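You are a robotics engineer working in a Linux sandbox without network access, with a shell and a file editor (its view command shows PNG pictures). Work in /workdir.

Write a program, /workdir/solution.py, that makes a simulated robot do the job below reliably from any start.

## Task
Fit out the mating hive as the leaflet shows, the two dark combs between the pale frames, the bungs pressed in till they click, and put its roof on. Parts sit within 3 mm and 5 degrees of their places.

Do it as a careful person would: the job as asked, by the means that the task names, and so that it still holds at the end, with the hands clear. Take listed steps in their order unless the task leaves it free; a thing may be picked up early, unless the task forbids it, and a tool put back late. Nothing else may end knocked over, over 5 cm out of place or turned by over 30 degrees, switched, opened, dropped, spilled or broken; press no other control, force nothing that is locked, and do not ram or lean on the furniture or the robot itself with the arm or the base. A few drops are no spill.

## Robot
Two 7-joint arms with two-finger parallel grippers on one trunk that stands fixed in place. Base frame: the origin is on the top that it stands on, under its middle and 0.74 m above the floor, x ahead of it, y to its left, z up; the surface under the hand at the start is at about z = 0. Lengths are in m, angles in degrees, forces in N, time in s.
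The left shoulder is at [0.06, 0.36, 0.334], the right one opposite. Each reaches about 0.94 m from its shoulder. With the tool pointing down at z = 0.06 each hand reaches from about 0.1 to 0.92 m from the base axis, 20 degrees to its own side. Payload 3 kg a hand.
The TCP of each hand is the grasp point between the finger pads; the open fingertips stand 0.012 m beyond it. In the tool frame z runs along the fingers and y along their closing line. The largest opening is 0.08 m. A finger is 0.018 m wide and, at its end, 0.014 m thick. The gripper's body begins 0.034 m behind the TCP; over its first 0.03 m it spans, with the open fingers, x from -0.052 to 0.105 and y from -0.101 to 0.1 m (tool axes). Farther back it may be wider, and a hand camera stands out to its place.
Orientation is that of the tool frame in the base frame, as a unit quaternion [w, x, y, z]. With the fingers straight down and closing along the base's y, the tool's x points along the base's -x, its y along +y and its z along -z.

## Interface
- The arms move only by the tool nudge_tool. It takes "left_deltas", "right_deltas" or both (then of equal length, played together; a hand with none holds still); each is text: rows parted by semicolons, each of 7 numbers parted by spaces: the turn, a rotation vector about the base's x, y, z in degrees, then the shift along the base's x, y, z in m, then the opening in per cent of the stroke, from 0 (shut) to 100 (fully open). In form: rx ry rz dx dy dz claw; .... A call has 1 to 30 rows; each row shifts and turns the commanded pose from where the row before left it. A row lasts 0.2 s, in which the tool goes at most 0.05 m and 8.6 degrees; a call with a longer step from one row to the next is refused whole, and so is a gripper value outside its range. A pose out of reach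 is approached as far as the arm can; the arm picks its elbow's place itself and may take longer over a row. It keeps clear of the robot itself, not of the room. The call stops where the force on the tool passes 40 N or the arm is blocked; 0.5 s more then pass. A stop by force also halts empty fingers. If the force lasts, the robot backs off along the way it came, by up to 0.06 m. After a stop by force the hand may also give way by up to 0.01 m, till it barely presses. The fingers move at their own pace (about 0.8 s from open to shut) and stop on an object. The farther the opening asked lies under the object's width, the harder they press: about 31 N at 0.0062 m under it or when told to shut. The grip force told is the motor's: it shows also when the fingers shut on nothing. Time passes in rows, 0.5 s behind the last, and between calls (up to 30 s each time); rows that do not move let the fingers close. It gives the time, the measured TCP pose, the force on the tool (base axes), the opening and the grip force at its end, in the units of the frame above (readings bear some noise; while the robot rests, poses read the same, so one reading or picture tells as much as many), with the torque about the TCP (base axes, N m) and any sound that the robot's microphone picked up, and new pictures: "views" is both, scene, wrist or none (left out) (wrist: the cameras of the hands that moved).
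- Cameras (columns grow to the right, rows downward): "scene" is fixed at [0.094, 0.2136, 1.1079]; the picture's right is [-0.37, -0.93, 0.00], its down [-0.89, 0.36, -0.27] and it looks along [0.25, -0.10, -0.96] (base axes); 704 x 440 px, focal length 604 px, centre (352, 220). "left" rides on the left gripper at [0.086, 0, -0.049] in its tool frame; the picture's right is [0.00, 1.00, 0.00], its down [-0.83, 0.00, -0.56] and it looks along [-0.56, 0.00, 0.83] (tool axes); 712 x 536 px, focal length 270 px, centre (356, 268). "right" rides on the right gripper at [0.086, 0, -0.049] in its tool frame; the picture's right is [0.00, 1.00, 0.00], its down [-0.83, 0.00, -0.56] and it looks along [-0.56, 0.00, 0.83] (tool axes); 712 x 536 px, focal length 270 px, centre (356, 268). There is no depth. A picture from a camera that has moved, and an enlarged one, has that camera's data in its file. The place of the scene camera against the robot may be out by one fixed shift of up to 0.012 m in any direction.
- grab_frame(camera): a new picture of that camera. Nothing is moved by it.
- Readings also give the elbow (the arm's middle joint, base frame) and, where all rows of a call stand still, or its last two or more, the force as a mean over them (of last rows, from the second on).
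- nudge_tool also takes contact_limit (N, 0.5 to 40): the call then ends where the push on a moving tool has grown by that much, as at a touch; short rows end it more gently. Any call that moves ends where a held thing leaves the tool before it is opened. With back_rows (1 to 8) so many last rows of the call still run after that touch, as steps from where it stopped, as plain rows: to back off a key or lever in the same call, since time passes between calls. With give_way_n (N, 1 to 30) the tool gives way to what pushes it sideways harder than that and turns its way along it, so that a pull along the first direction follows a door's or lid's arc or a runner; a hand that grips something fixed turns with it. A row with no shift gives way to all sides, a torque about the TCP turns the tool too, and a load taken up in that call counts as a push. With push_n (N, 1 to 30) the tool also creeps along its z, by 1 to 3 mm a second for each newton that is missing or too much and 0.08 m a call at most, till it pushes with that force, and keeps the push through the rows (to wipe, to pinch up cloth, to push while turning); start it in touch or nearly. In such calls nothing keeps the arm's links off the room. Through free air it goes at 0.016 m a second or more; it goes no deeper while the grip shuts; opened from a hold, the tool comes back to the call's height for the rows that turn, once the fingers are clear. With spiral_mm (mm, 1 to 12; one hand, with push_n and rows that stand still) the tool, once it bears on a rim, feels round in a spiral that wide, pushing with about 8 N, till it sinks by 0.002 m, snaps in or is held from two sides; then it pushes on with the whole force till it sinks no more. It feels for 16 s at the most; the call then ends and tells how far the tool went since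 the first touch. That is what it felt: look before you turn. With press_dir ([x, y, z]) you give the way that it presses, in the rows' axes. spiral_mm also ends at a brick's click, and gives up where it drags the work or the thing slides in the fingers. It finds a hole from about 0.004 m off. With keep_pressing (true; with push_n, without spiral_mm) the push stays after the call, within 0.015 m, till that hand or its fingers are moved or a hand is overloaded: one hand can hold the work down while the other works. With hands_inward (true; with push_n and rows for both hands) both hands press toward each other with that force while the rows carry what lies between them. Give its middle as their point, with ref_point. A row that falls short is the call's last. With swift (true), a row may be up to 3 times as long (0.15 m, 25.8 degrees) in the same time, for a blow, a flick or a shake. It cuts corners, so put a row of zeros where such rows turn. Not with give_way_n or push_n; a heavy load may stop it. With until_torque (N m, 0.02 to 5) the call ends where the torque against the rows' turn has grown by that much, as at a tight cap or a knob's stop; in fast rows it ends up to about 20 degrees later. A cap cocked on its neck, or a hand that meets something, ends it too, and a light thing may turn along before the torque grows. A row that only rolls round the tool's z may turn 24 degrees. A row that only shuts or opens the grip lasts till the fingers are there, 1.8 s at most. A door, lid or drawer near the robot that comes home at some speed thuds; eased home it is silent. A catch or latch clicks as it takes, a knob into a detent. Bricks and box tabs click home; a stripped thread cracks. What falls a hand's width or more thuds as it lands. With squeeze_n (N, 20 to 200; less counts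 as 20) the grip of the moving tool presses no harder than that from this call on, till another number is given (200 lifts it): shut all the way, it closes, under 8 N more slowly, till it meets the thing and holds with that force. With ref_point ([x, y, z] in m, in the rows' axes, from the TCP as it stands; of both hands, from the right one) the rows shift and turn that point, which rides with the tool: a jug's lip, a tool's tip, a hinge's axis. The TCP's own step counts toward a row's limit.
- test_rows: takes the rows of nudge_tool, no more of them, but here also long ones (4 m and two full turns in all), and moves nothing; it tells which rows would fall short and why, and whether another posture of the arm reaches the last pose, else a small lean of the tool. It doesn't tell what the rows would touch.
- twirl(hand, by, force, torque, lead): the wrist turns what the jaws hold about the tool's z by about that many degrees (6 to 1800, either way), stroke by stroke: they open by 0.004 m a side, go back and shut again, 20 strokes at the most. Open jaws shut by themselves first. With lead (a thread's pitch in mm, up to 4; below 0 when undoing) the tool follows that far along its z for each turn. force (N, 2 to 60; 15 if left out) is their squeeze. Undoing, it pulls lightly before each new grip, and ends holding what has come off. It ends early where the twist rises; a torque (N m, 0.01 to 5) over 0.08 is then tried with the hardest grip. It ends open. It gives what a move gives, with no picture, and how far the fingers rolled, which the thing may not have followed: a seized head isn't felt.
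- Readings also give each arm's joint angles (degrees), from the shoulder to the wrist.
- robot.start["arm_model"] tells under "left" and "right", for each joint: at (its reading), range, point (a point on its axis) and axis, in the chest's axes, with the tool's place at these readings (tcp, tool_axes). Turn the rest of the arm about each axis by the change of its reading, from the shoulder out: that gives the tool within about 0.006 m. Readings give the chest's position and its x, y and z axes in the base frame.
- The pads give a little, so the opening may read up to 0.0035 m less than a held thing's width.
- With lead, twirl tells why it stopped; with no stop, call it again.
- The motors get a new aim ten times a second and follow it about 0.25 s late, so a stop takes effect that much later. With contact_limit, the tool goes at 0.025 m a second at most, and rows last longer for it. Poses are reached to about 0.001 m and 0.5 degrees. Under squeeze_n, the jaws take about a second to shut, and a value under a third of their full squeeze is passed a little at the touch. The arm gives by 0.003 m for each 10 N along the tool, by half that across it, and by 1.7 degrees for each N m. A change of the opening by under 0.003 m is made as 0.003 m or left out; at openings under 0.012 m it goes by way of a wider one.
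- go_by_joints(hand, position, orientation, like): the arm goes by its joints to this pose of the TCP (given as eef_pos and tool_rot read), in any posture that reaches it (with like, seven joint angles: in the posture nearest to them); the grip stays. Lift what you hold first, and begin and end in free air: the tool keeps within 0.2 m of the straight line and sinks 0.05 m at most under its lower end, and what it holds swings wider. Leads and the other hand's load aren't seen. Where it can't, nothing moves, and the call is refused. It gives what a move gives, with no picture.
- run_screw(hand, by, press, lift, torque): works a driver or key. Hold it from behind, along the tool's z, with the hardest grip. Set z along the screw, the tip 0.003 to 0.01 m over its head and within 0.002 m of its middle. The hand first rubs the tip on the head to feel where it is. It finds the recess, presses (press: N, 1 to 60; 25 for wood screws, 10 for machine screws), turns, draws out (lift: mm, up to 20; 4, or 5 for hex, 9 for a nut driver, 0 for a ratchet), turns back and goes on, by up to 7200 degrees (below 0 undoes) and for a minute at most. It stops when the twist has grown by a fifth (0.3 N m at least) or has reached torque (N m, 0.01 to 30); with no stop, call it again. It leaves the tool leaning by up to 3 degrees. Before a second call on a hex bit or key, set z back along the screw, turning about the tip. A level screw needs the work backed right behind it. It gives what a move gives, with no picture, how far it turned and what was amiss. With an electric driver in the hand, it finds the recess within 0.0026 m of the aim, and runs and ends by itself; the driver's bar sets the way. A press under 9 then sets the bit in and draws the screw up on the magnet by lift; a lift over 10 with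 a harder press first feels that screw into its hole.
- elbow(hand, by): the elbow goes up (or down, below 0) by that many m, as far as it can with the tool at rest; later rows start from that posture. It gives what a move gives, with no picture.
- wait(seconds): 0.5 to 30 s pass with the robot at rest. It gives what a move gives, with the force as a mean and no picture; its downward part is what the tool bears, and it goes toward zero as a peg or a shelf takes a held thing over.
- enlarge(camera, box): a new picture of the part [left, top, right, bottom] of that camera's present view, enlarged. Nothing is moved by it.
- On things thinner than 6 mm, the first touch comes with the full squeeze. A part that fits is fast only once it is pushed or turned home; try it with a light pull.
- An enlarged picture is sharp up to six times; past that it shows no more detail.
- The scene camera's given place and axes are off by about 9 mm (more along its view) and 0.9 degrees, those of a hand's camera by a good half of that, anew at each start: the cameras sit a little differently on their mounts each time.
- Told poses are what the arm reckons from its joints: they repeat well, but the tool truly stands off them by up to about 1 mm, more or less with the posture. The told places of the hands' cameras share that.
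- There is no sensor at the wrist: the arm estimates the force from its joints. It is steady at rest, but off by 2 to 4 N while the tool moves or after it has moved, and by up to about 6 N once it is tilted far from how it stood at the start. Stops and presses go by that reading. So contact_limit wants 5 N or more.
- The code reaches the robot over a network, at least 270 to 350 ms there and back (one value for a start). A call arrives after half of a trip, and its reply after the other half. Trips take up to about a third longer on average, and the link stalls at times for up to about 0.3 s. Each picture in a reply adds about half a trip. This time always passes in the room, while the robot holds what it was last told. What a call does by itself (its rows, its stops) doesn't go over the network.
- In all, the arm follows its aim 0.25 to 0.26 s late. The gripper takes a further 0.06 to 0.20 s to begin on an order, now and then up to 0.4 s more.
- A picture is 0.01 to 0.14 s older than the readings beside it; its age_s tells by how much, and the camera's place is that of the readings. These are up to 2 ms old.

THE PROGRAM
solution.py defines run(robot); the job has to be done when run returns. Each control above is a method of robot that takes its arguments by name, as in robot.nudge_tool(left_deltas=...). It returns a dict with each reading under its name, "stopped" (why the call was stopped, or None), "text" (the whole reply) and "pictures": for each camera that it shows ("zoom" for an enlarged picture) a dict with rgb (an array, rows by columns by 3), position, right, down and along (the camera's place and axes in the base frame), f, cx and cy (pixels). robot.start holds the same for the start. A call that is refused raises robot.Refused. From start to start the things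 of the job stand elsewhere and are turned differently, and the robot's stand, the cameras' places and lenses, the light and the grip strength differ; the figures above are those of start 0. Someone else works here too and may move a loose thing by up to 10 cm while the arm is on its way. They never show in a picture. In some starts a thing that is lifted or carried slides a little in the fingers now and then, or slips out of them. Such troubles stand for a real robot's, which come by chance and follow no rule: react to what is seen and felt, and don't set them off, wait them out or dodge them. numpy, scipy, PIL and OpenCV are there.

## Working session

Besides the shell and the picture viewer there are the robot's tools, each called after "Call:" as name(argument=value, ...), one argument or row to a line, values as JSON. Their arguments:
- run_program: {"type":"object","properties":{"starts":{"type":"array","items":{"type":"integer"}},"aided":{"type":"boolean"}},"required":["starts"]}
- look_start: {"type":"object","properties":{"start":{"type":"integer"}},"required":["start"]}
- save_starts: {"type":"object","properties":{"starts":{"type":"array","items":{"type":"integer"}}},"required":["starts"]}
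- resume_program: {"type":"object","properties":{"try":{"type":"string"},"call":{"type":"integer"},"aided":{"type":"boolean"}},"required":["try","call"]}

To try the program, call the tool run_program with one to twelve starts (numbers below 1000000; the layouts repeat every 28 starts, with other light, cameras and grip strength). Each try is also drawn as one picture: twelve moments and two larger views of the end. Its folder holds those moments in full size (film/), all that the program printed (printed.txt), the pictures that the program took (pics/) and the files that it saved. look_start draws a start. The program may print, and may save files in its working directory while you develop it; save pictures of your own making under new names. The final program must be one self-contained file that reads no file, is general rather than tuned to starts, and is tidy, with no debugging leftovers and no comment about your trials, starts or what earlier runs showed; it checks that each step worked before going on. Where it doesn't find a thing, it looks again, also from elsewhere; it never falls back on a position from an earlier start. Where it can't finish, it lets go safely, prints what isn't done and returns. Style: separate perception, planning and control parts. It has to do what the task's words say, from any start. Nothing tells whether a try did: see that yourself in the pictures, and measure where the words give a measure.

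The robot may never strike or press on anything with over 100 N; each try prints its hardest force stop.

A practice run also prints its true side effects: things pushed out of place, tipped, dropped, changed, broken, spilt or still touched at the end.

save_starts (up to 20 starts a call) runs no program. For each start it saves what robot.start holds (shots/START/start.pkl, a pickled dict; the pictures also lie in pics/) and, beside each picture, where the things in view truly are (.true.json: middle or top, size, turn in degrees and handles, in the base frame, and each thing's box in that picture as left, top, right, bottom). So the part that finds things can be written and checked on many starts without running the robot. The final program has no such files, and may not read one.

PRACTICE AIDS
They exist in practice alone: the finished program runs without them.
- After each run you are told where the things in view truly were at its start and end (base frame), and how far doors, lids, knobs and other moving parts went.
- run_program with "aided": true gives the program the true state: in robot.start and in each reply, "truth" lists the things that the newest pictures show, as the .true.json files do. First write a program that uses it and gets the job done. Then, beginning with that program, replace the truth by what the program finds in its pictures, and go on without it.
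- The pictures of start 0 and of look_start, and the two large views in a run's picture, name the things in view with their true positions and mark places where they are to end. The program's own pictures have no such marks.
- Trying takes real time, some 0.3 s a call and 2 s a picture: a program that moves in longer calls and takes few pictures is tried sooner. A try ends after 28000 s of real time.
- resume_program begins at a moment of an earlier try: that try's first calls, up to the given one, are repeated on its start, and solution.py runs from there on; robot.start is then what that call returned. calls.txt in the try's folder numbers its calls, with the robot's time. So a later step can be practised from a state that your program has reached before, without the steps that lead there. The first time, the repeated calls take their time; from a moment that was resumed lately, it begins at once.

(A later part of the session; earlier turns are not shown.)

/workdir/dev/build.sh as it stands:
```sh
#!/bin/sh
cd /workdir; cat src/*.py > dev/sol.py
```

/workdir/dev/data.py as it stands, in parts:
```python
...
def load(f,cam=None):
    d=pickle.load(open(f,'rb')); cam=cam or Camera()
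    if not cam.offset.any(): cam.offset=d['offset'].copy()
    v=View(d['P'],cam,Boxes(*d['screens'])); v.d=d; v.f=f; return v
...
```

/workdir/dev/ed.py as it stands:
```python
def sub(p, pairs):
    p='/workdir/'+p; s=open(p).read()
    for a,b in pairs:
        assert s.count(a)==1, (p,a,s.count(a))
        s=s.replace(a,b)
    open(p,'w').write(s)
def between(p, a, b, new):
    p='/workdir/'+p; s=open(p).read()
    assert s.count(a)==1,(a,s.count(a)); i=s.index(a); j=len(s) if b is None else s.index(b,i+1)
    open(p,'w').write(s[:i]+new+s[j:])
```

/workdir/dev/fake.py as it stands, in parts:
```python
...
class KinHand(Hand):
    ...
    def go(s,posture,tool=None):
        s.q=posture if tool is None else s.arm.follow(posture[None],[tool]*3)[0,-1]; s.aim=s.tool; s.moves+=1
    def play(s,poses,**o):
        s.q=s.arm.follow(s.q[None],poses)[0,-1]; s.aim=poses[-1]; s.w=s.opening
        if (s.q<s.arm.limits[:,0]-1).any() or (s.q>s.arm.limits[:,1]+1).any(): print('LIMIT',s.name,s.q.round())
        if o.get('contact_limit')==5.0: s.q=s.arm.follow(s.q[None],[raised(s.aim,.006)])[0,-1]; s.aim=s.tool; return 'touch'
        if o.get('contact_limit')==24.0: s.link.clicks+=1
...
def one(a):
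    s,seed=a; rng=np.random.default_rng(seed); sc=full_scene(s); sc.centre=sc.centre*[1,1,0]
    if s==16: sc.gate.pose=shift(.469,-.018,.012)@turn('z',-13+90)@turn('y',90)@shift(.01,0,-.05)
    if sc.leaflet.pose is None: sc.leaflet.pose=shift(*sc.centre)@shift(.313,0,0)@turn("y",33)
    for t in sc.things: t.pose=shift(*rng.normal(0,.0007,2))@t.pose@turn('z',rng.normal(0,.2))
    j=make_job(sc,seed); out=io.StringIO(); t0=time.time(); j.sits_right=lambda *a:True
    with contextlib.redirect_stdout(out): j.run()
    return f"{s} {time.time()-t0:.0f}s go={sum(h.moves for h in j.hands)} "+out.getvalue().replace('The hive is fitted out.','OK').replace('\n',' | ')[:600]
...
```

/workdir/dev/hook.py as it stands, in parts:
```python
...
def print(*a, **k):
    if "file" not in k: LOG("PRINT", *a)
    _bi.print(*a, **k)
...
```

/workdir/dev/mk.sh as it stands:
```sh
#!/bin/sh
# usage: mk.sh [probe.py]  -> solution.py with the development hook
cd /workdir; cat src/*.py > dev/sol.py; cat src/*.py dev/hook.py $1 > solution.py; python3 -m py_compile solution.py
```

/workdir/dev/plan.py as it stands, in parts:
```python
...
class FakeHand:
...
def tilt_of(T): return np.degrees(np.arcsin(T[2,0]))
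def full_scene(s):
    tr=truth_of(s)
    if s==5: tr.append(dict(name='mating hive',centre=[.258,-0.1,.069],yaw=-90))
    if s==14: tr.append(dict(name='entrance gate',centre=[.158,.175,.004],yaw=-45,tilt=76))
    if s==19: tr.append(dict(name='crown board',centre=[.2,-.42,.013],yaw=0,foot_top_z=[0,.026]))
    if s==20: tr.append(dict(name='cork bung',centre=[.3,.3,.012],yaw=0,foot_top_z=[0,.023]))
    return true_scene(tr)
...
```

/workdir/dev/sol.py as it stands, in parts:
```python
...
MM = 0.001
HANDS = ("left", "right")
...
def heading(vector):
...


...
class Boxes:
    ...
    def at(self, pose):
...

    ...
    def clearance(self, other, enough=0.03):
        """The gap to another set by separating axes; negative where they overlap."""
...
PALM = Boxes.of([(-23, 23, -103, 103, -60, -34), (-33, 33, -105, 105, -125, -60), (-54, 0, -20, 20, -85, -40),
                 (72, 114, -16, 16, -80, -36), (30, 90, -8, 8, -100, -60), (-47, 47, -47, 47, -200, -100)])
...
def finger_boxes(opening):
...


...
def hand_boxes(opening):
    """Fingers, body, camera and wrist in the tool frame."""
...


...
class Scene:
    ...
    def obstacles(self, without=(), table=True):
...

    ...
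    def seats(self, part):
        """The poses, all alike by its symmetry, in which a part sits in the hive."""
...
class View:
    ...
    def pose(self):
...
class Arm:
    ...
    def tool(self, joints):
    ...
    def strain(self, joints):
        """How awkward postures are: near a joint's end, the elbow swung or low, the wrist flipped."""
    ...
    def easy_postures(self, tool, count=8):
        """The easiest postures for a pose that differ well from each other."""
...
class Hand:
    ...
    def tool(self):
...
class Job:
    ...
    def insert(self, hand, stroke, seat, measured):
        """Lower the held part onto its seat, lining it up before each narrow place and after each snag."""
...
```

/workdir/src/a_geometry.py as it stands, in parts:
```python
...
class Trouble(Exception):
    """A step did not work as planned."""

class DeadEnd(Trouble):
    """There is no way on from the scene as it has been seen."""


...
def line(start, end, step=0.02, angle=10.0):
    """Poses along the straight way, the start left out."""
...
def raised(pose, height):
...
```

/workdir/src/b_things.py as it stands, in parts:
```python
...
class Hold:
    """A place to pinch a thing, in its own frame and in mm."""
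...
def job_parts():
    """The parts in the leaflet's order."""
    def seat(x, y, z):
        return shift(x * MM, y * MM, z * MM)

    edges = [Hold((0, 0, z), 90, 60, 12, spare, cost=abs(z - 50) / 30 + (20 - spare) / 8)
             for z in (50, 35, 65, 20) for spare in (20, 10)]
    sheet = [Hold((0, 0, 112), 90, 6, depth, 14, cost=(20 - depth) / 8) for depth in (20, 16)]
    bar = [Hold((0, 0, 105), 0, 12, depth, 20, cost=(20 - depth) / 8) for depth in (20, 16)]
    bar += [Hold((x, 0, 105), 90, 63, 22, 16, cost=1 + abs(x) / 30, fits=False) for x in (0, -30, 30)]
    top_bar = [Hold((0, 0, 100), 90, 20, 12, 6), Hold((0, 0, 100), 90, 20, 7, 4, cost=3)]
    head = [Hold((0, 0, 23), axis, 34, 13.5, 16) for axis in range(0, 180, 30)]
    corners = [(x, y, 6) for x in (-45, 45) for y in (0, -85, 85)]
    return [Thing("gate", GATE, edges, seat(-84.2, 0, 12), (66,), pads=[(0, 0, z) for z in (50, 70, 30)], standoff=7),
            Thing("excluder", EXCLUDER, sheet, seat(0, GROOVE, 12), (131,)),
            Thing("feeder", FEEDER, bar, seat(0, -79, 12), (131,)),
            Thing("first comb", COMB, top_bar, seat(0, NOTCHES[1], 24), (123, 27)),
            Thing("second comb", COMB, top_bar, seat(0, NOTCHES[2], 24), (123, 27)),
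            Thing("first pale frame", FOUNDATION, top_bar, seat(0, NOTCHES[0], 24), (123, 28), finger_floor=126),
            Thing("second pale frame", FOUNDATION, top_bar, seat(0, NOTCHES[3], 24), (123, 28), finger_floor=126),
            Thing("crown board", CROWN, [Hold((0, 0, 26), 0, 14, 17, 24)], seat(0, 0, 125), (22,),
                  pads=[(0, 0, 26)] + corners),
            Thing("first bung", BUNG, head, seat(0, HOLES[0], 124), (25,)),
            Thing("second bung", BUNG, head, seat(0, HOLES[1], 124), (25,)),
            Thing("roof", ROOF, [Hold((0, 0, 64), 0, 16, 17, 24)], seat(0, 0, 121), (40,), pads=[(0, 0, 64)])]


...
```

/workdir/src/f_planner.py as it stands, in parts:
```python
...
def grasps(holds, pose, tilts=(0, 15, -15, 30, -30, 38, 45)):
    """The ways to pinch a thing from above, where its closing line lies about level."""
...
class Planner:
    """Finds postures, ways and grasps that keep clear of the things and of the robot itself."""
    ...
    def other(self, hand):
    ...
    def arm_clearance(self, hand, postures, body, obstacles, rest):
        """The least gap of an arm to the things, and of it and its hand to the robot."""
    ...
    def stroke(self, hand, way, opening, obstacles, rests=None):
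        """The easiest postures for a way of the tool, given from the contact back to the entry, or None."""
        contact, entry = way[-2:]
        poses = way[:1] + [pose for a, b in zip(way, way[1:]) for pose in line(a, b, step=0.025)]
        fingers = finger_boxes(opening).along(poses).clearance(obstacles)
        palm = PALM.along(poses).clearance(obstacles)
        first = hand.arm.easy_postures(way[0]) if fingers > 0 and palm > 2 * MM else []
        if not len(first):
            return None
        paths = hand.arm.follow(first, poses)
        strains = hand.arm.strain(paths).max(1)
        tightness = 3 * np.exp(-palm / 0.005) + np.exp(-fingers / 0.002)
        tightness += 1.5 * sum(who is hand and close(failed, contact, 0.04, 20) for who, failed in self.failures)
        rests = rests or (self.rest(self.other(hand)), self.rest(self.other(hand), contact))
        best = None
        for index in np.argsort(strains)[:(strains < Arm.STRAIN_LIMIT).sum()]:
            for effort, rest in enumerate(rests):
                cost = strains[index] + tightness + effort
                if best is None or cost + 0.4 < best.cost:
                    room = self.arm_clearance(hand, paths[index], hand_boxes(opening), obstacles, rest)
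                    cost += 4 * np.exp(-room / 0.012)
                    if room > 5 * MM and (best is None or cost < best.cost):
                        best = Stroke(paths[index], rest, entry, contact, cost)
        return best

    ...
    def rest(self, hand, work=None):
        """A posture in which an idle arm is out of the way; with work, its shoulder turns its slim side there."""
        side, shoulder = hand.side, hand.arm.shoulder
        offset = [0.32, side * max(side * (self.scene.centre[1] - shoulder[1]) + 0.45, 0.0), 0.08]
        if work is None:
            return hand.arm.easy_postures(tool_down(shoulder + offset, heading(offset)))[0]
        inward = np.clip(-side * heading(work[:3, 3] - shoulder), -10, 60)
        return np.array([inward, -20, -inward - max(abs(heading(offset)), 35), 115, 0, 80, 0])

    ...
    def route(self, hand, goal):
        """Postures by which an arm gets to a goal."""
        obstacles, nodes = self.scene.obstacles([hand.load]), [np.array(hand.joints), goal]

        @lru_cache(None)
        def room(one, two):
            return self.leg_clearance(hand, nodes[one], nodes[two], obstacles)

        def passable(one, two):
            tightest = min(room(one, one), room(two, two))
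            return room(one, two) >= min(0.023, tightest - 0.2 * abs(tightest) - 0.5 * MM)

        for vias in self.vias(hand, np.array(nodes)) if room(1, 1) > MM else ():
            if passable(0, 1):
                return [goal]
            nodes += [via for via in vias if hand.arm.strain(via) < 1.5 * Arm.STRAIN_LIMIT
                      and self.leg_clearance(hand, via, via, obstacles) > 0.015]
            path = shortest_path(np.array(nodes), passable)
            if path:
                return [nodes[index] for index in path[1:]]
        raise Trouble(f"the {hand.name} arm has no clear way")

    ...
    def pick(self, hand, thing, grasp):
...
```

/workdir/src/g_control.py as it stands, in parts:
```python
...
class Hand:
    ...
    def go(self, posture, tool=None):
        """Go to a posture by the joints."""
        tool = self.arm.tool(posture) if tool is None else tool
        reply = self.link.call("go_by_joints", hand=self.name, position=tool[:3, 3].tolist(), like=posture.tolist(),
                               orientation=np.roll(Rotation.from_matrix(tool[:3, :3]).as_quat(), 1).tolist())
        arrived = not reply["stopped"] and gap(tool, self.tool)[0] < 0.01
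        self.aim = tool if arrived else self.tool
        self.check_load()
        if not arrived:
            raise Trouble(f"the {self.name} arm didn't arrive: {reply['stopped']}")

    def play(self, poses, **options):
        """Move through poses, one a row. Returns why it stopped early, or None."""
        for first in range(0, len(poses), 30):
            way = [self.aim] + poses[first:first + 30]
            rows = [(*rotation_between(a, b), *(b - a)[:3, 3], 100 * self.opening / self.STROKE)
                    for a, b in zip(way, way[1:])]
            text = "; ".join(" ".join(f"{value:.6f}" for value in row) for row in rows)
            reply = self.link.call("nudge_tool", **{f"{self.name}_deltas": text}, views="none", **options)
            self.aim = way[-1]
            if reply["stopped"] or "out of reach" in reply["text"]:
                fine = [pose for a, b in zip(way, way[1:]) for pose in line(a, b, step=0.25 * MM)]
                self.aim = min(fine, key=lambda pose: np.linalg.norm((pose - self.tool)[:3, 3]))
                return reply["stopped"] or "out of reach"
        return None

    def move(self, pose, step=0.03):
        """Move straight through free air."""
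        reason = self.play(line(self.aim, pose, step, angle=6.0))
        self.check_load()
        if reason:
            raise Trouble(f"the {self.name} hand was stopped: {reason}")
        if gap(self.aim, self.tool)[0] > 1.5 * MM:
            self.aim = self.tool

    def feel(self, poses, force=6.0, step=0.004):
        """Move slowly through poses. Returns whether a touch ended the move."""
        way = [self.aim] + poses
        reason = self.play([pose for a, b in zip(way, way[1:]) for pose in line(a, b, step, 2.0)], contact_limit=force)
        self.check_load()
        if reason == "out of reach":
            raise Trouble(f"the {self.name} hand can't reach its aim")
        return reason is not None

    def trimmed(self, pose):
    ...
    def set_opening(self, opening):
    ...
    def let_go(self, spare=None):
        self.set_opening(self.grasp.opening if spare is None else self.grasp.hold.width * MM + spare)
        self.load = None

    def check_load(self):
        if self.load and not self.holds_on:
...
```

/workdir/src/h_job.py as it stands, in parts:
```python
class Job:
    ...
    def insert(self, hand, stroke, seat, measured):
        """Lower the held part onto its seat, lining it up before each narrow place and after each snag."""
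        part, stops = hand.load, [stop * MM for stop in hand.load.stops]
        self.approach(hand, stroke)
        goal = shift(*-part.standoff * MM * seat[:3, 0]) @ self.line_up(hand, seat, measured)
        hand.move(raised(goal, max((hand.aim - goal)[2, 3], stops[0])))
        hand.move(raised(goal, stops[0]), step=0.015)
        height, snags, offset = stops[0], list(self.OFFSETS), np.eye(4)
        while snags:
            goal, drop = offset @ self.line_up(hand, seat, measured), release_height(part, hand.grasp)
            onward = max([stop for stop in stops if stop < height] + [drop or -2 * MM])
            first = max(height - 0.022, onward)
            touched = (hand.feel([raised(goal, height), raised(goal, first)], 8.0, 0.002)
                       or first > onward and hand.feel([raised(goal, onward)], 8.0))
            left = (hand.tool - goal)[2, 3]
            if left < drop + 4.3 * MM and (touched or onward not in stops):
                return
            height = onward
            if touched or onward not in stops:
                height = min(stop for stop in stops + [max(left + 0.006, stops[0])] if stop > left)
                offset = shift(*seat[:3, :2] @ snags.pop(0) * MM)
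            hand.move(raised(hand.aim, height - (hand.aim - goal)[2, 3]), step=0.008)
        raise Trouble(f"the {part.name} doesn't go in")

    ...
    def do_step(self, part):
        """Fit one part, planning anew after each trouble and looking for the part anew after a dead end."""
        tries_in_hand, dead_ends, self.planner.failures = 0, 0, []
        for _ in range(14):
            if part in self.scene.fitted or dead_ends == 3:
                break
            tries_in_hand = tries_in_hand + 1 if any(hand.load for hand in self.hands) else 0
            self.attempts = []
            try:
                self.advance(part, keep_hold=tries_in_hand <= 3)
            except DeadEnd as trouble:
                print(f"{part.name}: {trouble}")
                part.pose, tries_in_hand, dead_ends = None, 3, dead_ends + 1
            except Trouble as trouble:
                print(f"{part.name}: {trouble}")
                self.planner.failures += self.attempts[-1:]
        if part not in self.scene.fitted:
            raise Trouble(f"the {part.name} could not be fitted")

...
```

```bash
cd /workdir; python3 - <<'E'
import sys; sys.path.insert(0,'dev')
from ed import *
sub('src/f_planner.py',[("inward = np.clip(-side * heading(work[:3, 3] - shoulder), -10, 60)","inward = np.clip(-0.65 * side * heading(work[:3, 3] - shoulder), -10, 60)")])
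E
cd dev; sh build.sh; cat > /tmp/d8.py <<'E'
import sys; sys.path.insert(0,'/workdir/dev')
from plan import *
sc=full_scene(8); sc.centre=sc.centre*[1,1,0]; hands=[FakeHand(h) for h in HANDS]; P=Planner(sc,hands); f=sc.feeder
for p in sc.parts[:2]: p.pose=sc.seats(p)[0]; sc.fitted.append(p)
obs=sc.obstacles([f])
for g in grasps(f.holds[::2],f.pose,(0,15,30,45,60,-15,-30)):
  for h in hands:
    c=f.pose@g.tool; e=h.arm.easy_postures(c)
    if not len(e): continue
    print(h.name,g.hold.point[0],g.hold.axis,round(tilt_of(c)),round(heading(-c[:,0])),'self',round(1e3*finger_boxes((g.hold.width+2)*MM).at(c).clearance(f.boxes)),round(1e3*PALM.at(c).clearance(f.boxes)),'obs',round(1e3*hand_boxes(g.opening).at(c).clearance(obs)),'strain',h.arm.strain(e[0]).round(1),'arm',[round(1e3*P.arm_clearance(h,e[:1],hand_boxes(g.opening),obs,r)) for r in (P.rest(P.other(h)),P.rest(P.other(h),c))], (lambda s:s and round(s.cost,1))(P.pick(h,f,g)))
E
python3 /tmp/d8.py
```

```text
right 0 0 0 -95 self 1 26 obs 6 strain 0.5 arm [-10, 3] None
right 0 0 15 -95 self 1 21 obs 6 strain 0.4 arm [5, 5] None
right 0 0 30 -95 self 1 14 obs 2 strain 1.7 arm [7, 7] 6.8
right 0 0 45 -95 self 1 8 obs -11 strain 2.0 arm [-11, -3] None
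left 0 0 60 -95 self -2 4 obs -29 strain 1.8 arm [15, 15] None
right 0 0 60 -95 self -2 4 obs -29 strain 5.6 arm [6, 6] None
right 0 0 -15 -95 self 1 21 obs 7 strain 1.4 arm [-44, 3] None
right 0 0 0 85 self 1 26 obs -4 strain 0.0 arm [-32, 3] None
right 0 0 15 85 self 1 21 obs 7 strain 0.7 arm [-48, 0] None
left 0 0 60 85 self -2 4 obs 10 strain 5.8 arm [3, 3] None
right 0 0 -15 85 self 1 21 obs -12 strain 0.0 arm [5, 5] None
right 0 0 -30 85 self 1 14 obs -12 strain 1.1 arm [-42, -14] None
right 0 90 0 -5 self 1 24 obs -8 strain 0.1 arm [-35, -7] None
right 0 90 15 -5 self 1 17 obs -13 strain 0.1 arm [-6, 10] None
left 0 90 30 -5 self 1 1 obs -19 strain 4.2 arm [-14, -14] None
right 0 90 30 -5 self 1 1 obs -19 strain 0.3 arm [30, 30] None
left 0 90 45 -5 self 1 -12 obs -20 strain 0.9 arm [30, 30] None
right 0 90 45 -5 self 1 -12 obs -20 strain 1.3 arm [30, 30] None
left 0 90 60 -5 self 1 -22 obs -27 strain 0.0 arm [30, 30] None
right 0 90 60 -5 self 1 -22 obs -27 strain 2.9 arm [30, 30] None
right 0 90 -15 -5 self 1 12 obs -19 strain 0.4 arm [-31, -22] None
right 0 90 -30 -5 self 1 11 obs -29 strain 1.1 arm [-65, -26] None
right 0 90 0 175 self 1 24 obs -8 strain 0.0 arm [-31, 3] None
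right 0 90 15 175 self 1 17 obs -4 strain 0.0 arm [-25, -4] None
right 0 90 30 175 self 1 1 obs 2 strain 0.2 arm [-65, -23] None
right 0 90 45 175 self 1 -12 obs 0 strain 0.3 arm [-59, -59] None
right 0 90 60 175 self 1 -22 obs -30 strain 0.9 arm [-80, -80] None
right 0 90 -15 175 self 1 12 obs -13 strain 0.0 arm [-6, 30] None
left 0 90 -30 175 self 1 11 obs -19 strain 4.4 arm [30, 30] None
right 0 90 -30 175 self 1 11 obs -19 strain 0.3 arm [30, 30] None
right 30 90 0 -5 self 1 24 obs -8 strain 0.1 arm [-14, 23] None
right 30 90 15 -5 self 1 19 obs -13 strain 0.1 arm [21, 30] None
left 30 90 30 -5 self 1 11 obs -21 strain 1.7 arm [30, 30] None
right 30 90 30 -5 self 1 11 obs -21 strain 0.6 arm [30, 30] None
left 30 90 45 -5 self 1 3 obs -22 strain 0.1 arm [30, 30] None
right 30 90 45 -5 self 1 3 obs -22 strain 1.8 arm [30, 30] None
left 30 90 60 -5 self 1 -2 obs -30 strain 0.0 arm [30, 30] None
right 30 90 60 -5 self 1 -2 obs -30 strain 3.8 arm [30, 30] None
right 30 90 -15 -5 self 1 3 obs -11 strain 0.3 arm [-21, 4] None
right 30 90 -30 -5 self 1 -16 obs -13 strain 1.0 arm [-43, -15] None
right 30 90 0 175 self 1 24 obs -8 strain 0.0 arm [-11, 28] None
right 30 90 15 175 self 1 17 obs -11 strain 0.0 arm [-11, 15] None
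right 30 90 30 175 self 1 8 obs -13 strain 0.2 arm [-43, 3] None
right 30 90 45 175 self 1 1 obs -12 strain 0.3 arm [-42, -42] None
right 30 90 60 175 self 1 -11 obs -15 strain 0.9 arm [-81, -81] None
right 30 90 -15 175 self 1 19 obs -13 strain 0.0 arm [21, 30] None
left 30 90 -30 175 self 1 11 obs -21 strain 1.9 arm [30, 30] None
right 30 90 -30 175 self 1 11 obs -21 strain 0.6 arm [30, 30] None
```

```bash
cd /workdir; python3 - <<'E'
import sys; sys.path.insert(0,'dev')
from ed import *
sub('src/b_things.py',[("    bar += [Hold((x, 0, 105), 90, 63, 22, 16, cost=1 + abs(x) / 30, fits=False) for x in (0, -30, 30)]",
"""    bar += [Hold((x, 0, 105), 90, 63, depth, 16, cost=1 + abs(x) / 30 + (22 - depth) / 5, fits=False)
            for x in (0, -30, 30) for depth in (22, 11)]""")])
sub('src/a_geometry.py',[('''class DeadEnd(Trouble):''','''class OutOfReach(Trouble):
    """An arm can't get where it was to go."""


class DeadEnd(Trouble):''')])
sub('src/f_planner.py',[('raise Trouble(f"the {hand.name} arm has no clear way")','raise OutOfReach(f"the {hand.name} arm has no clear way")')])
sub('src/g_control.py',[('''        reason = self.play(line(self.aim, pose, step, angle=6.0))
        self.check_load()
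''','''        reason = self.play(line(self.aim, pose, step, angle=6.0))
'''),('''        self.check_load()
        if reason == "out of reach":
            raise Trouble(f"the {self.name} hand can't reach its aim")
        return reason is not None
''','''        return reason is not None
'''),('''                return reply["stopped"] or "out of reach"
        return None
''','''            self.check_load()
            if reply["stopped"]:
                return reply["stopped"]
            if "out of reach" in reply["text"]:
                raise OutOfReach(f"the {self.name} hand can't reach its aim")
        return None
'''),('''        self.set_opening(self.grasp.opening if spare is None else self.grasp.hold.width * MM + spare)
        self.load = None
''','''        self.load = None
        self.set_opening(self.grasp.opening if spare is None else self.grasp.hold.width * MM + spare)
''')])
sub('src/h_job.py',[('''            touched = (hand.feel([raised(goal, height), raised(goal, first)], 8.0, 0.002)
                       or first > onward and hand.feel([raised(goal, onward)], 8.0))
''','''            try:
                touched = (hand.feel([raised(goal, height), raised(goal, first)], 8.0, 0.002)
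                           or first > onward and hand.feel([raised(goal, onward)], 8.0))
            except OutOfReach:
                if (hand.tool - goal)[2, 3] > drop + 0.015:
                    raise
                return
'''),("self.planner.failures += self.attempts[-1:]","self.planner.failures += self.attempts[-1:] * (4 if isinstance(trouble, OutOfReach) else 1)")])
E
cd dev; sh build.sh; OMP_NUM_THREADS=1 python3 fake.py 1 | cut -c1-250
```

```text
0 17s go=38 OK | 
1 8s go=36 OK | 
2 8s go=37 OK | 
3 8s go=40 OK | 
4 21s go=37 OK | 
5 19s go=42 OK | 
6 11s go=36 OK | 
7 10s go=36 OK | 
8 14s go=38 OK | 
9 25s go=47 OK | 
10 13s go=42 OK | 
11 12s go=38 OK | 
12 7s go=35 OK | 
13 13s go=43 LIMIT left [ 206.   -8. -166.  163.  -15.   10.  -33.] | LIMIT left [ 215.  -18. -176.  159.  -23.    3.  -26.] | LIMIT left [ 215.  -18. -176.  159.  -23.    3.  -26.] | LIMIT left [ 207.  -11. -168.  161.  -18.    8.  -31.] | LIMIT lef
14 28s go=44 OK | 
15 11s go=40 OK | 
16 21s go=36 OK | 
17 7s go=36 OK | 
18 13s go=41 OK | 
19 12s go=41 OK | 
20 8s go=41 OK | 
21 11s go=40 OK | 
22 19s go=48 OK | 
23 11s go=35 OK | 
24 11s go=35 OK | 
25 9s go=35 OK | 
26 9s go=37 OK | 
27 10s go=39 OK | 
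```

```bash
cd /workdir/dev; cat > /tmp/d13.py <<'E'
import sys; sys.path.insert(0,'/workdir/dev')
import fake, traceback
from fake import *
op=KinHand.play; og=KinHand.go
def play(s,poses,**o):
    q=s.q; r=op(s,poses,**o); print('  play',s.name,(s.tool[:3,3]*1e3).round(),s.q.round(),file=sys.stderr); return r
def go(s,p,tool=None):
    og(s,p,tool); print('go',s.name,(s.tool[:3,3]*1e3).round(),s.q.round(),s.load and s.load.name,file=sys.stderr)
KinHand.play=play; KinHand.go=go
one((13,1))
E
python3 /tmp/d13.py 2>&1 | grep -B8 -A3 -m2 "206\."
```

```text
  play right [326. -99. 146.] [ 42.  -4.   6. 153. -14.  42. -31.]
  play right [326. -99. 146.] [ 42.  -4.   6. 153. -14.  42. -31.]
  play right [326. -99. 176.] [ 42.  -8.   6. 153. -12.  48. -33.]
  play right [326. -99. 270.] [ 43. -20.   5. 148.  -9.  64. -37.]
  play right [326. -99. 270.] [ 43. -20.   5. 148.  -9.  64. -37.]
  play left [380. 360. 414.] [ -2. -44.   1. 146.   1.  78.  -1.]
go right [ 380. -550.  414.] [-33. -34.   2. 139.   1.  75.  -1.] None
go left [317. 108. 270.] [ 93. -42. -49. 155. -35.  61. -16.] None
  play left [319. 113.  67.] [ 206.   -8. -166.  163.  -15.   10.  -33.]
  play left [317. 108.  21.] [ 215.  -18. -176.  159.  -23.    3.  -26.]
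  play left [317. 108.  21.] [ 215.  -18. -176.  159.  -23.    3.  -26.]
  play left [317. 108.  51.] [ 207.  -11. -168.  161.  -18.    8.  -31.]
```

```bash
cd /workdir; python3 - <<'E'
import sys; sys.path.insert(0,'dev')
from ed import *
sub('src/f_planner.py',[("        strains = hand.arm.strain(paths).max(1)\n","        strains = hand.arm.strain(paths).max(1) + np.maximum(np.ptp(paths, axis=1).max(1) - 40, 0) / 15\n")])
E
cd dev; sh build.sh; OMP_NUM_THREADS=1 python3 fake.py 2 | cut -c1-250 | grep -v "go=[0-9]* OK"; OMP_NUM_THREADS=1 python3 fake.py 1 13; cd ..; sh dev/mk.sh
```

```text
13 14s go=41 OK | 
```

Call:
run_program(
  starts=[121,122,124,127,134,139,120,126,117,119,135,136],
)

```text
start 121: the program ran to its end; ended at 278 s after 121 calls; force stops 0; side effects: none; picture: runs/026_start121/film.png
truly, at the start (base frame, m): foundation frame middle [0.461, 0.16, 0.058], turned -81.0 degrees; comb frame middle [0.474, 0.081, 0.058], turned -81.0 degrees; comb frame middle [0.48, 0.041, 0.058], turned -81.0 degrees; foundation frame middle [0.467, 0.12, 0.058], turned -81.0 degrees; queen excluder middle [0.486, 0.002, 0.064], turned -81.0 degrees; entrance gate middle [0.552, -0.29, 0.004], turned 1.0 degrees; syrup feeder middle [0.437, -0.241, 0.053], turned -156.0 degrees; crown board middle [0.194, -0.519, 0.013], turned 12.0 degrees; hive roof middle [0.469, -0.553, 0.032], turned -95.0 degrees; cork bung middle [0.335, -0.024, 0.012], turned -97.0 degrees; cork bung middle [0.254, 0.058, 0.012], turned -32.0 degrees; leaflet middle [0.684, -0.25, 0.133], turned -90.0 degrees; frame rack middle [0.477, 0.061, 0.014], turned -81.0 degrees; mating hive middle [0.258, -0.25, 0.069], turned -90.0 degrees
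truly, at the end (base frame, m): foundation frame middle [0.461, 0.16, 0.058], turned -81.0 degrees; comb frame middle [0.474, 0.081, 0.058], turned -81.0 degrees; comb frame middle [0.48, 0.041, 0.058], turned -81.0 degrees; foundation frame middle [0.467, 0.12, 0.058], turned -81.0 degrees; queen excluder middle [0.486, 0.002, 0.064], turned -81.0 degrees; entrance gate middle [0.351, -0.155, 0.107], turned -90.0 degrees; syrup feeder middle [0.441, 0.35, 0.053], turned -90.0 degrees; crown board middle [0.194, -0.519, 0.013], turned 12.0 degrees; hive roof middle [0.469, -0.553, 0.032], turned -95.0 degrees; cork bung middle [0.335, -0.024, 0.012], turned -97.0 degrees; cork bung middle [0.254, 0.058, 0.012], turned -32.0 degrees
gate: the gate slipped out of the left hand
gate: there is no way to take the gate to its seat
gate: there is no way to take the gate to its seat
gate: there is no way to take the gate to its seat
Stopped: the gate could not be fitted.
Not done: gate, excluder, feeder, first comb, second comb, first pale frame, second pale frame, crown board, first bung, second bung, roof.

start 122: the program ran to its end; ended at 212 s after 84 calls; force stops 0; side effects: none; picture: runs/026_start122/film.png
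truly, at the start (base frame, m): foundation frame middle [0.446, 0.168, 0.058], turned -74.0 degrees; comb frame middle [0.468, 0.091, 0.058], turned -74.0 degrees; comb frame middle [0.478, 0.052, 0.058], turned -74.0 degrees; foundation frame middle [0.457, 0.129, 0.058], turned -74.0 degrees; queen excluder middle [0.489, 0.014, 0.064], turned -74.0 degrees; entrance gate middle [0.194, -0.01, 0.004], turned 167.0 degrees; syrup feeder middle [0.421, -0.251, 0.053], turned 172.0 degrees; crown board middle [0.243, -0.543, 0.013], turned -79.0 degrees; hive roof middle [0.469, -0.534, 0.032], turned -87.0 degrees; cork bung middle [0.346, 0.021, 0.012], turned -90.0 degrees; cork bung middle [0.275, 0.028, 0.012], turned -74.0 degrees; frame rack middle [0.473, 0.071, 0.014], turned -74.0 degrees; leaflet middle [0.684, -0.25, 0.133], turned -90.0 degrees; mating hive middle [0.258, -0.25, 0.069], turned -90.0 degrees
truly, at the end (base frame, m): foundation frame middle [0.446, 0.168, 0.058], turned -74.0 degrees; comb frame middle [0.468, 0.091, 0.058], turned -74.0 degrees; comb frame middle [0.478, 0.052, 0.058], turned -74.0 degrees; foundation frame middle [0.457, 0.129, 0.058], turned -74.0 degrees; queen excluder middle [0.489, 0.014, 0.064], turned -74.0 degrees; entrance gate middle [0.4, 0.356, 0.012], turned 0.0 degrees; syrup feeder middle [0.421, -0.251, 0.053], turned 172.0 degrees; crown board middle [0.243, -0.543, 0.013], turned -79.0 degrees; hive roof middle [0.469, -0.534, 0.032], turned -87.0 degrees; cork bung middle [0.346, 0.021, 0.012], turned -90.0 degrees; cork bung middle [0.275, 0.028, 0.012], turned -74.0 degrees
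gate: the hive isn't seen where it was
gate: there is no way to take the gate to its seat
gate: there is no way to take the gate to its seat
gate: there is no way to take the gate to its seat
Stopped: the gate could not be fitted.
Not done: gate, excluder, feeder, first comb, second comb, first pale frame, second pale frame, crown board, first bung, second bung, roof.

start 124: the program ran to its end; ended at 359 s after 170 calls; force stops 0; side effects: none; picture: runs/026_start124/film.png
truly, at the start (base frame, m): foundation frame middle [0.48, 0.159, 0.058], turned -93.0 degrees; comb frame middle [0.475, 0.079, 0.058], turned -93.0 degrees; comb frame middle [0.473, 0.039, 0.058], turned -93.0 degrees; foundation frame middle [0.477, 0.119, 0.058], turned -93.0 degrees; queen excluder middle [0.471, -0.001, 0.064], turned -93.0 degrees; entrance gate middle [0.533, -0.235, 0.004], turned -163.0 degrees; syrup feeder middle [0.215, -0.038, 0.053], turned -71.0 degrees; crown board middle [0.228, -0.552, 0.013], turned -69.0 degrees; hive roof middle [0.49, -0.538, 0.032], turned -83.0 degrees; cork bung middle [0.355, 0.066, 0.012], turned -94.0 degrees; cork bung middle [0.33, -0.015, 0.012], turned -71.0 degrees; leaflet middle [0.723, -0.292, 0.133], turned -87.0 degrees; mating hive middle [0.308, -0.25, 0.069], turned -90.0 degrees; frame rack middle [0.474, 0.059, 0.014], turned -93.0 degrees
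truly, at the end (base frame, m): foundation frame middle [0.48, 0.159, 0.058], turned -93.0 degrees; comb frame middle [0.475, 0.079, 0.058], turned -93.0 degrees; comb frame middle [0.32, -0.179, 0.075], turned 90.0 degrees; foundation frame middle [0.477, 0.119, 0.058], turned -93.0 degrees; queen excluder middle [0.326, -0.292, 0.068], turned -90.0 degrees; entrance gate middle [0.23, -0.25, 0.062], turned -90.0 degrees; syrup feeder middle [0.326, -0.329, 0.065], turned -90.0 degrees; crown board middle [0.228, -0.552, 0.013], turned -69.0 degrees; hive roof middle [0.49, -0.538, 0.032], turned -83.0 degrees; cork bung middle [0.355, 0.066, 0.012], turned -94.0 degrees; cork bung middle [0.33, -0.015, 0.012], turned -71.0 degrees
first comb: the first comb slipped out of the left hand
first comb: the first comb isn't found
first comb: the first comb isn't found
first comb: the first comb isn't found
Stopped: the first comb could not be fitted.
Not done: first comb, second comb, first pale frame, second pale frame, crown board, first bung, second bung, roof.

start 127: the program ran to its end; ended at 400 s after 190 calls; force stops 0; side effects: none; picture: runs/026_start127/film.png
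truly, at the start (base frame, m): foundation frame middle [0.467, 0.177, 0.058], turned -95.0 degrees; comb frame middle [0.461, 0.098, 0.058], turned -95.0 degrees; comb frame middle [0.457, 0.058, 0.058], turned -95.0 degrees; foundation frame middle [0.464, 0.137, 0.058], turned -95.0 degrees; queen excluder middle [0.454, 0.018, 0.064], turned -95.0 degrees; entrance gate middle [0.461, -0.201, 0.004], turned -86.0 degrees; syrup feeder middle [0.195, -0.002, 0.053], turned -167.0 degrees; crown board middle [0.18, -0.562, 0.013], turned 140.0 degrees; hive roof middle [0.468, -0.573, 0.032], turned -85.0 degrees; cork bung middle [0.291, 0.058, 0.012], turned 143.0 degrees; cork bung middle [0.299, 0.168, 0.012], turned -118.0 degrees; frame rack middle [0.459, 0.078, 0.014], turned -95.0 degrees; leaflet middle [0.684, -0.25, 0.133], turned -90.0 degrees; mating hive middle [0.258, -0.25, 0.069], turned -90.0 degrees
truly, at the end (base frame, m): foundation frame middle [0.467, 0.177, 0.058], turned -95.0 degrees; comb frame middle [0.461, 0.098, 0.058], turned -95.0 degrees; comb frame middle [0.457, 0.058, 0.058], turned -95.0 degrees; foundation frame middle [0.464, 0.137, 0.058], turned -95.0 degrees; queen excluder middle [0.454, 0.018, 0.064], turned -95.0 degrees; entrance gate middle [0.177, -0.251, 0.062], turned -89.0 degrees; syrup feeder middle [0.195, -0.002, 0.053], turned -167.0 degrees; crown board middle [0.18, -0.562, 0.013], turned 140.0 degrees; hive roof middle [0.468, -0.573, 0.032], turned -85.0 degrees; cork bung middle [0.291, 0.058, 0.012], turned 143.0 degrees; cork bung middle [0.299, 0.168, 0.012], turned -118.0 degrees
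gate: the gate can't be made out in the left hand
gate: the gate can't be made out in the left hand
gate: the gate can't be made out in the left hand
gate: the gate can't be made out in the left hand
gate: the gate can't be made out in the left hand
gate: the gate doesn't sit right
gate: there is no way to take the gate to its seat
gate: there is no way to take the gate to its seat
gate: there is no way to take the gate to its seat
Stopped: the gate could not be fitted.
Not done: gate, excluder, feeder, first comb, second comb, first pale frame, second pale frame, crown board, first bung, second bung, roof.

start 134: the program ran to its end; ended at 507 s after 237 calls; force stops 0; side effects: none; picture: runs/026_start134/film.png
truly, at the start (base frame, m): foundation frame middle [0.418, 0.158, 0.058], turned -93.0 degrees; comb frame middle [0.413, 0.078, 0.058], turned -93.0 degrees; comb frame middle [0.411, 0.038, 0.058], turned -93.0 degrees; foundation frame middle [0.415, 0.118, 0.058], turned -93.0 degrees; queen excluder middle [0.408, -0.002, 0.064], turned -93.0 degrees; entrance gate middle [0.6, 0.056, 0.004], turned -84.0 degrees; syrup feeder middle [0.159, -0.005, 0.053], turned 127.0 degrees; crown board middle [0.156, -0.551, 0.013], turned 3.0 degrees; hive roof middle [0.459, -0.557, 0.032], turned 89.0 degrees; cork bung middle [0.269, 0.032, 0.012], turned -90.0 degrees; cork bung middle [0.271, 0.113, 0.012], turned 64.0 degrees; leaflet middle [0.672, -0.246, 0.133], turned -91.0 degrees; mating hive middle [0.258, -0.25, 0.069], turned -90.0 degrees; frame rack middle [0.412, 0.058, 0.014], turned -93.0 degrees
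truly, at the end (base frame, m): foundation frame middle [0.418, 0.158, 0.058], turned -93.0 degrees; comb frame middle [0.413, 0.078, 0.058], turned -93.0 degrees; comb frame middle [0.411, 0.038, 0.058], turned -93.0 degrees; foundation frame middle [0.415, 0.118, 0.058], turned -93.0 degrees; queen excluder middle [0.271, -0.288, 0.05], turned 0.0 degrees; entrance gate middle [0.176, -0.251, 0.062], turned -90.0 degrees; syrup feeder middle [0.159, -0.005, 0.053], turned 127.0 degrees; crown board middle [0.156, -0.551, 0.013], turned 3.0 degrees; hive roof middle [0.459, -0.557, 0.032], turned 89.0 degrees; cork bung middle [0.269, 0.032, 0.012], turned -90.0 degrees; cork bung middle [0.271, 0.113, 0.012], turned 64.0 degrees
gate: the gate can't be made out in the left hand
gate: there is no way to take the gate to its seat
gate: the gate can't be made out in the left hand
excluder: the excluder slipped out of the left hand
excluder: the excluder isn't found
excluder: the excluder isn't found
excluder: the excluder isn't found
Stopped: the excluder could not be fitted.
Not done: excluder, feeder, first comb, second comb, first pale frame, second pale frame, crown board, first bung, second bung, roof.

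start 139: the program ran to its end; ended at 189 s after 84 calls; force stops 0; side effects: none; picture: runs/026_start139/film.png
truly, at the start (base frame, m): foundation frame middle [0.42, 0.163, 0.058], turned -82.0 degrees; comb frame middle [0.431, 0.084, 0.058], turned -82.0 degrees; comb frame middle [0.437, 0.044, 0.058], turned -82.0 degrees; foundation frame middle [0.426, 0.124, 0.058], turned -82.0 degrees; queen excluder middle [0.442, 0.005, 0.064], turned -82.0 degrees; entrance gate middle [0.465, -0.201, 0.004], turned -123.0 degrees; syrup feeder middle [0.426, -0.299, 0.053], turned -178.0 degrees; crown board middle [0.197, -0.529, 0.013], turned -12.0 degrees; hive roof middle [0.47, -0.526, 0.032], turned -93.0 degrees; cork bung middle [0.206, -0.028, 0.012], turned -109.0 degrees; cork bung middle [0.179, 0.04, 0.012], turned -87.0 degrees; frame rack middle [0.434, 0.064, 0.014], turned -82.0 degrees; leaflet middle [0.684, -0.25, 0.133], turned -90.0 degrees; mating hive middle [0.258, -0.25, 0.069], turned -90.0 degrees
truly, at the end (base frame, m): foundation frame middle [0.42, 0.163, 0.058], turned -82.0 degrees; comb frame middle [0.431, 0.084, 0.058], turned -82.0 degrees; comb frame middle [0.437, 0.044, 0.058], turned -82.0 degrees; foundation frame middle [0.426, 0.124, 0.058], turned -82.0 degrees; queen excluder middle [0.442, 0.005, 0.064], turned -82.0 degrees; entrance gate middle [0.4, 0.356, 0.012], turned 0.0 degrees; syrup feeder middle [0.426, -0.299, 0.053], turned -178.0 degrees; crown board middle [0.197, -0.529, 0.013], turned -12.0 degrees; hive roof middle [0.47, -0.526, 0.032], turned -93.0 degrees; cork bung middle [0.206, -0.028, 0.012], turned -109.0 degrees; cork bung middle [0.179, 0.04, 0.012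], turned -87.0 degrees
gate: the hive isn't seen where it was
gate: there is no way to take the gate to its seat
gate: there is no way to take the gate to its seat
gate: there is no way to take the gate to its seat
Stopped: the gate could not be fitted.
Not done: gate, excluder, feeder, first comb, second comb, first pale frame, second pale frame, crown board, first bung, second bung, roof.

start 120: the program ran to its end; ended at 231 s after 99 calls; force stops 0; side effects: none; picture: runs/026_start120/film.png
truly, at the start (base frame, m): foundation frame middle [0.557, 0.517, 0.058], turned -117.0 degrees; comb frame middle [0.52, 0.446, 0.058], turned -117.0 degrees; comb frame middle [0.502, 0.41, 0.058], turned -117.0 degrees; foundation frame middle [0.539, 0.481, 0.058], turned -117.0 degrees; queen excluder middle [0.484, 0.374, 0.064], turned -117.0 degrees; entrance gate middle [0.505, -0.007, 0.004], turned 174.0 degrees; syrup feeder middle [0.246, 0.315, 0.053], turned -95.0 degrees; crown board middle [0.207, -0.16, 0.013], turned -11.0 degrees; hive roof middle [0.514, -0.23, 0.032], turned -96.0 degrees; cork bung middle [0.24, 0.419, 0.012], turned -75.0 degrees; cork bung middle [0.302, 0.405, 0.012], turned -125.0 degrees; leaflet middle [0.734, 0.1, 0.133], turned -90.0 degrees; frame rack middle [0.511, 0.428, 0.014], turned -117.0 degrees; mating hive middle [0.308, 0.1, 0.069], turned -90.0 degrees
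truly, at the end (base frame, m): foundation frame middle [0.557, 0.517, 0.058], turned -117.0 degrees; comb frame middle [0.52, 0.446, 0.058], turned -117.0 degrees; comb frame middle [0.502, 0.41, 0.058], turned -117.0 degrees; foundation frame middle [0.539, 0.481, 0.058], turned -117.0 degrees; queen excluder middle [0.325, 0.058, 0.068], turned -90.0 degrees; entrance gate middle [0.23, 0.1, 0.062], turned -91.0 degrees; syrup feeder middle [0.246, 0.315, 0.053], turned -95.0 degrees; crown board middle [0.207, -0.16, 0.013], turned -11.0 degrees; hive roof middle [0.514, -0.23, 0.032], turned -96.0 degrees; cork bung middle [0.24, 0.419, 0.012], turned -75.0 degrees; cork bung middle [0.302, 0.405, 0.012], turned -125.0 degrees; frame rack middle [0.511, 0.428, 0.014], turned -117.0 degrees
feeder: there is no way to take the feeder to its seat
feeder: there is no way to take the feeder to its seat
feeder: there is no way to take the feeder to its seat
Stopped: the feeder could not be fitted.
Not done: feeder, first comb, second comb, first pale frame, second pale frame, crown board, first bung, second bung, roof.

start 126: the program ran to its end; ended at 152 s after 68 calls; force stops 0; side effects: none; picture: runs/026_start126/film.png
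truly, at the start (base frame, m): foundation frame middle [0.478, 0.343, 0.058], turned -91.0 degrees; comb frame middle [0.476, 0.263, 0.058], turned -91.0 degrees; comb frame middle [0.475, 0.223, 0.058], turned -91.0 degrees; foundation frame middle [0.477, 0.303, 0.058], turned -91.0 degrees; queen excluder middle [0.475, 0.183, 0.064], turned -91.0 degrees; entrance gate middle [0.158, 0.175, 0.004], turned -45.0 degrees; syrup feeder middle [0.45, 0.041, 0.053], turned 100.0 degrees; crown board middle [0.239, -0.385, 0.013], turned -92.0 degrees; hive roof middle [0.444, -0.343, 0.032], turned -86.0 degrees; cork bung middle [0.345, 0.191, 0.012], turned -116.0 degrees; cork bung middle [0.299, 0.34, 0.012], turned 42.0 degrees; leaflet middle [0.676, -0.033, 0.133], turned -88.0 degrees; frame rack middle [0.476, 0.243, 0.014], turned -91.0 degrees; mating hive middle [0.258, -0.05, 0.069], turned -90.0 degrees
truly, at the end (base frame, m): foundation frame middle [0.478, 0.343, 0.058], turned -91.0 degrees; comb frame middle [0.476, 0.263, 0.058], turned -91.0 degrees; comb frame middle [0.475, 0.223, 0.058], turned -91.0 degrees; foundation frame middle [0.477, 0.303, 0.058], turned -91.0 degrees; queen excluder middle [0.475, 0.183, 0.064], turned -91.0 degrees; entrance gate middle [0.29, -0.055, 0.024], turned -33.0 degrees; syrup feeder middle [0.45, 0.041, 0.053], turned 100.0 degrees; crown board middle [0.239, -0.385, 0.013], turned -92.0 degrees; hive roof middle [0.444, -0.343, 0.032], turned -86.0 degrees; cork bung middle [0.345, 0.191, 0.012], turned -116.0 degrees; cork bung middle [0.299, 0.34, 0.012], turned 42.0 degrees; frame rack middle [0.476, 0.243, 0.014], turned -91.0 degrees
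gate: the gate slipped out of the left hand
gate: there is no way to take the gate to its seat
gate: there is no way to take the gate to its seat
gate: there is no way to take the gate to its seat
Stopped: the gate could not be fitted.
Not done: gate, excluder, feeder, first comb, second comb, first pale frame, second pale frame, crown board, first bung, second bung, roof.

start 117: the program ran to its end; ended at 685 s after 348 calls; force stops 0; side effects: none; picture: runs/026_start117/film.png
truly, at the start (base frame, m): foundation frame middle [0.466, 0.316, 0.058], turned -101.0 degrees; comb frame middle [0.45, 0.238, 0.058], turned -101.0 degrees; comb frame middle [0.443, 0.198, 0.058], turned -101.0 degrees; foundation frame middle [0.458, 0.277, 0.058], turned -101.0 degrees; queen excluder middle [0.435, 0.159, 0.064], turned -101.0 degrees; entrance gate middle [0.49, -0.002, 0.004], turned -168.0 degrees; syrup feeder middle [0.11, 0.121, 0.053], turned 156.0 degrees; crown board middle [0.232, -0.41, 0.013], turned -108.0 degrees; hive roof middle [0.463, -0.205, 0.032], turned -90.0 degrees; cork bung middle [0.219, 0.235, 0.012], turned 18.0 degrees; cork bung middle [0.282, 0.231, 0.012], turned -95.0 degrees; leaflet middle [0.674, -0.098, 0.133], turned -89.0 degrees; frame rack middle [0.446, 0.218, 0.014], turned -101.0 degrees; mating hive middle [0.258, -0.1, 0.069], turned -90.0 degrees
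truly, at the end (base frame, m): entrance gate middle [0.181, -0.101, 0.062], turned -91.0 degrees; hive roof middle [0.276, -0.101, 0.153], turned -90.0 degrees; frame rack middle [0.446, 0.218, 0.014], turned -101.0 degrees
The hive is fitted out.

start 119: the program ran to its end; ended at 784 s after 390 calls; force stops 0; side effects: none; picture: runs/026_start119/film.png
truly, at the start (base frame, m): foundation frame middle [0.495, 0.179, 0.058], turned -95.0 degrees; comb frame middle [0.488, 0.099, 0.058], turned -95.0 degrees; comb frame middle [0.484, 0.059, 0.058], turned -95.0 degrees; foundation frame middle [0.492, 0.139, 0.058], turned -95.0 degrees; queen excluder middle [0.48, 0.019, 0.064], turned -95.0 degrees; entrance gate middle [0.254, 0.01, 0.004], turned -116.0 degrees; syrup feeder middle [0.503, -0.265, 0.053], turned 130.0 degrees; crown board middle [0.197, -0.514, 0.013], turned 10.0 degrees; hive roof middle [0.519, -0.55, 0.032], turned -87.0 degrees; cork bung middle [0.279, 0.127, 0.012], turned -50.0 degrees; cork bung middle [0.367, 0.215, 0.012], turned -89.0 degrees; frame rack middle [0.486, 0.079, 0.014], turned -95.0 degrees; leaflet middle [0.726, -0.161, 0.133], turned -91.0 degrees; mating hive middle [0.308, -0.2, 0.069], turned -90.0 degrees
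truly, at the end (base frame, m): entrance gate middle [0.231, -0.2, 0.062], turned -90.0 degrees; hive roof middle [0.326, -0.199, 0.153], turned 90.0 degrees
roof: the roof doesn't sit right
roof: the hive isn't seen where it was
roof: the hive isn't seen where it was
roof: the hive isn't seen where it was
roof: the hive isn't seen where it was
roof: the hive isn't seen where it was
roof: the hive isn't seen where it was
roof: the hive isn't seen where it was
roof: the hive isn't seen where it was
The hive is fitted out.

start 135: the program ran to its end; ended at 842 s after 418 calls; force stops 0; side effects: none; picture: runs/026_start135/film.png
truly, at the start (base frame, m): foundation frame middle [0.523, 0.196, 0.058], turned -92.0 degrees; comb frame middle [0.52, 0.116, 0.058], turned -92.0 degrees; comb frame middle [0.519, 0.076, 0.058], turned -92.0 degrees; foundation frame middle [0.522, 0.156, 0.058], turned -92.0 degrees; queen excluder middle [0.518, 0.036, 0.064], turned -92.0 degrees; entrance gate middle [0.483, -0.177, 0.004], turned 173.0 degrees; syrup feeder middle [0.231, 0.036, 0.053], turned -52.0 degrees; crown board middle [0.233, -0.519, 0.013], turned -171.0 degrees; hive roof middle [0.527, -0.492, 0.032], turned -90.0 degrees; cork bung middle [0.36, 0.072, 0.012], turned 55.0 degrees; cork bung middle [0.336, 0.183, 0.012], turned -105.0 degrees; leaflet middle [0.732, -0.151, 0.133], turned -89.0 degrees; mating hive middle [0.308, -0.2, 0.069], turned -90.0 degrees; frame rack middle [0.52, 0.096, 0.014], turned -92.0 degrees
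truly, at the end (base frame, m): entrance gate middle [0.23, -0.201, 0.062], turned -90.0 degrees; hive roof middle [0.326, -0.201, 0.153], turned 90.0 degrees
gate: the gate slipped out of the right hand
roof: the roof doesn't sit right
roof: the hive isn't seen where it was
roof: the hive isn't seen where it was
roof: the hive isn't seen where it was
roof: the hive isn't seen where it was
roof: the hive isn't seen where it was
roof: the hive isn't seen where it was
roof: the hive isn't seen where it was
roof: the roof is not where it was
The hive is fitted out.

start 136: the program ran to its end; ended at 889 s after 440 calls; force stops 2, the hardest at 40 N; side effects: none; picture: runs/026_start136/film.png
truly, at the start (base frame, m): foundation frame middle [0.495, 0.303, 0.058], turned -90.0 degrees; comb frame middle [0.495, 0.223, 0.058], turned -90.0 degrees; comb frame middle [0.495, 0.183, 0.058], turned -90.0 degrees; foundation frame middle [0.495, 0.263, 0.058], turned -90.0 degrees; queen excluder middle [0.496, 0.143, 0.064], turned -90.0 degrees; entrance gate middle [0.163, 0.114, 0.004], turned 40.0 degrees; syrup feeder middle [0.514, -0.078, 0.053], turned -136.0 degrees; crown board middle [0.312, -0.426, 0.013], turned -92.0 degrees; hive roof middle [0.52, -0.327, 0.032], turned 92.0 degrees; cork bung middle [0.314, 0.225, 0.012], turned -73.0 degrees; cork bung middle [0.28, 0.286, 0.012], turned 163.0 degrees; leaflet middle [0.734, -0.1, 0.133], turned -90.0 degrees; mating hive middle [0.308, -0.1, 0.069], turned -90.0 degrees; frame rack middle [0.495, 0.203, 0.014], turned -90.0 degrees
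truly, at the end (base frame, m): entrance gate middle [0.231, -0.101, 0.062], turned -90.0 degrees; crown board middle [0.325, -0.101, 0.138], turned 90.0 degrees; hive roof middle [0.44, -0.503, 0.032], turned -90.0 degrees; cork bung middle [0.324, -0.176, 0.138], turned 125.0 degrees; cork bung middle [0.325, -0.026, 0.138], turned -68.0 degrees; frame rack middle [0.495, 0.203, 0.014], turned -90.0 degrees
crown board: sliding the crown board didn't work
roof: the roof doesn't sit right
roof: the hive isn't seen where it was
roof: the hive isn't seen where it was
roof: the hive isn't seen where it was
roof: the hive isn't seen where it was
roof: the hive isn't seen where it was
roof: the hive isn't seen where it was
roof: the hive isn't seen where it was
roof: the hive isn't seen where it was
roof: the hive isn't seen where it was
roof: the hive isn't seen where it was
roof: the roof doesn't sit right
Stopped: the roof could not be fitted.
Not done: roof.
```

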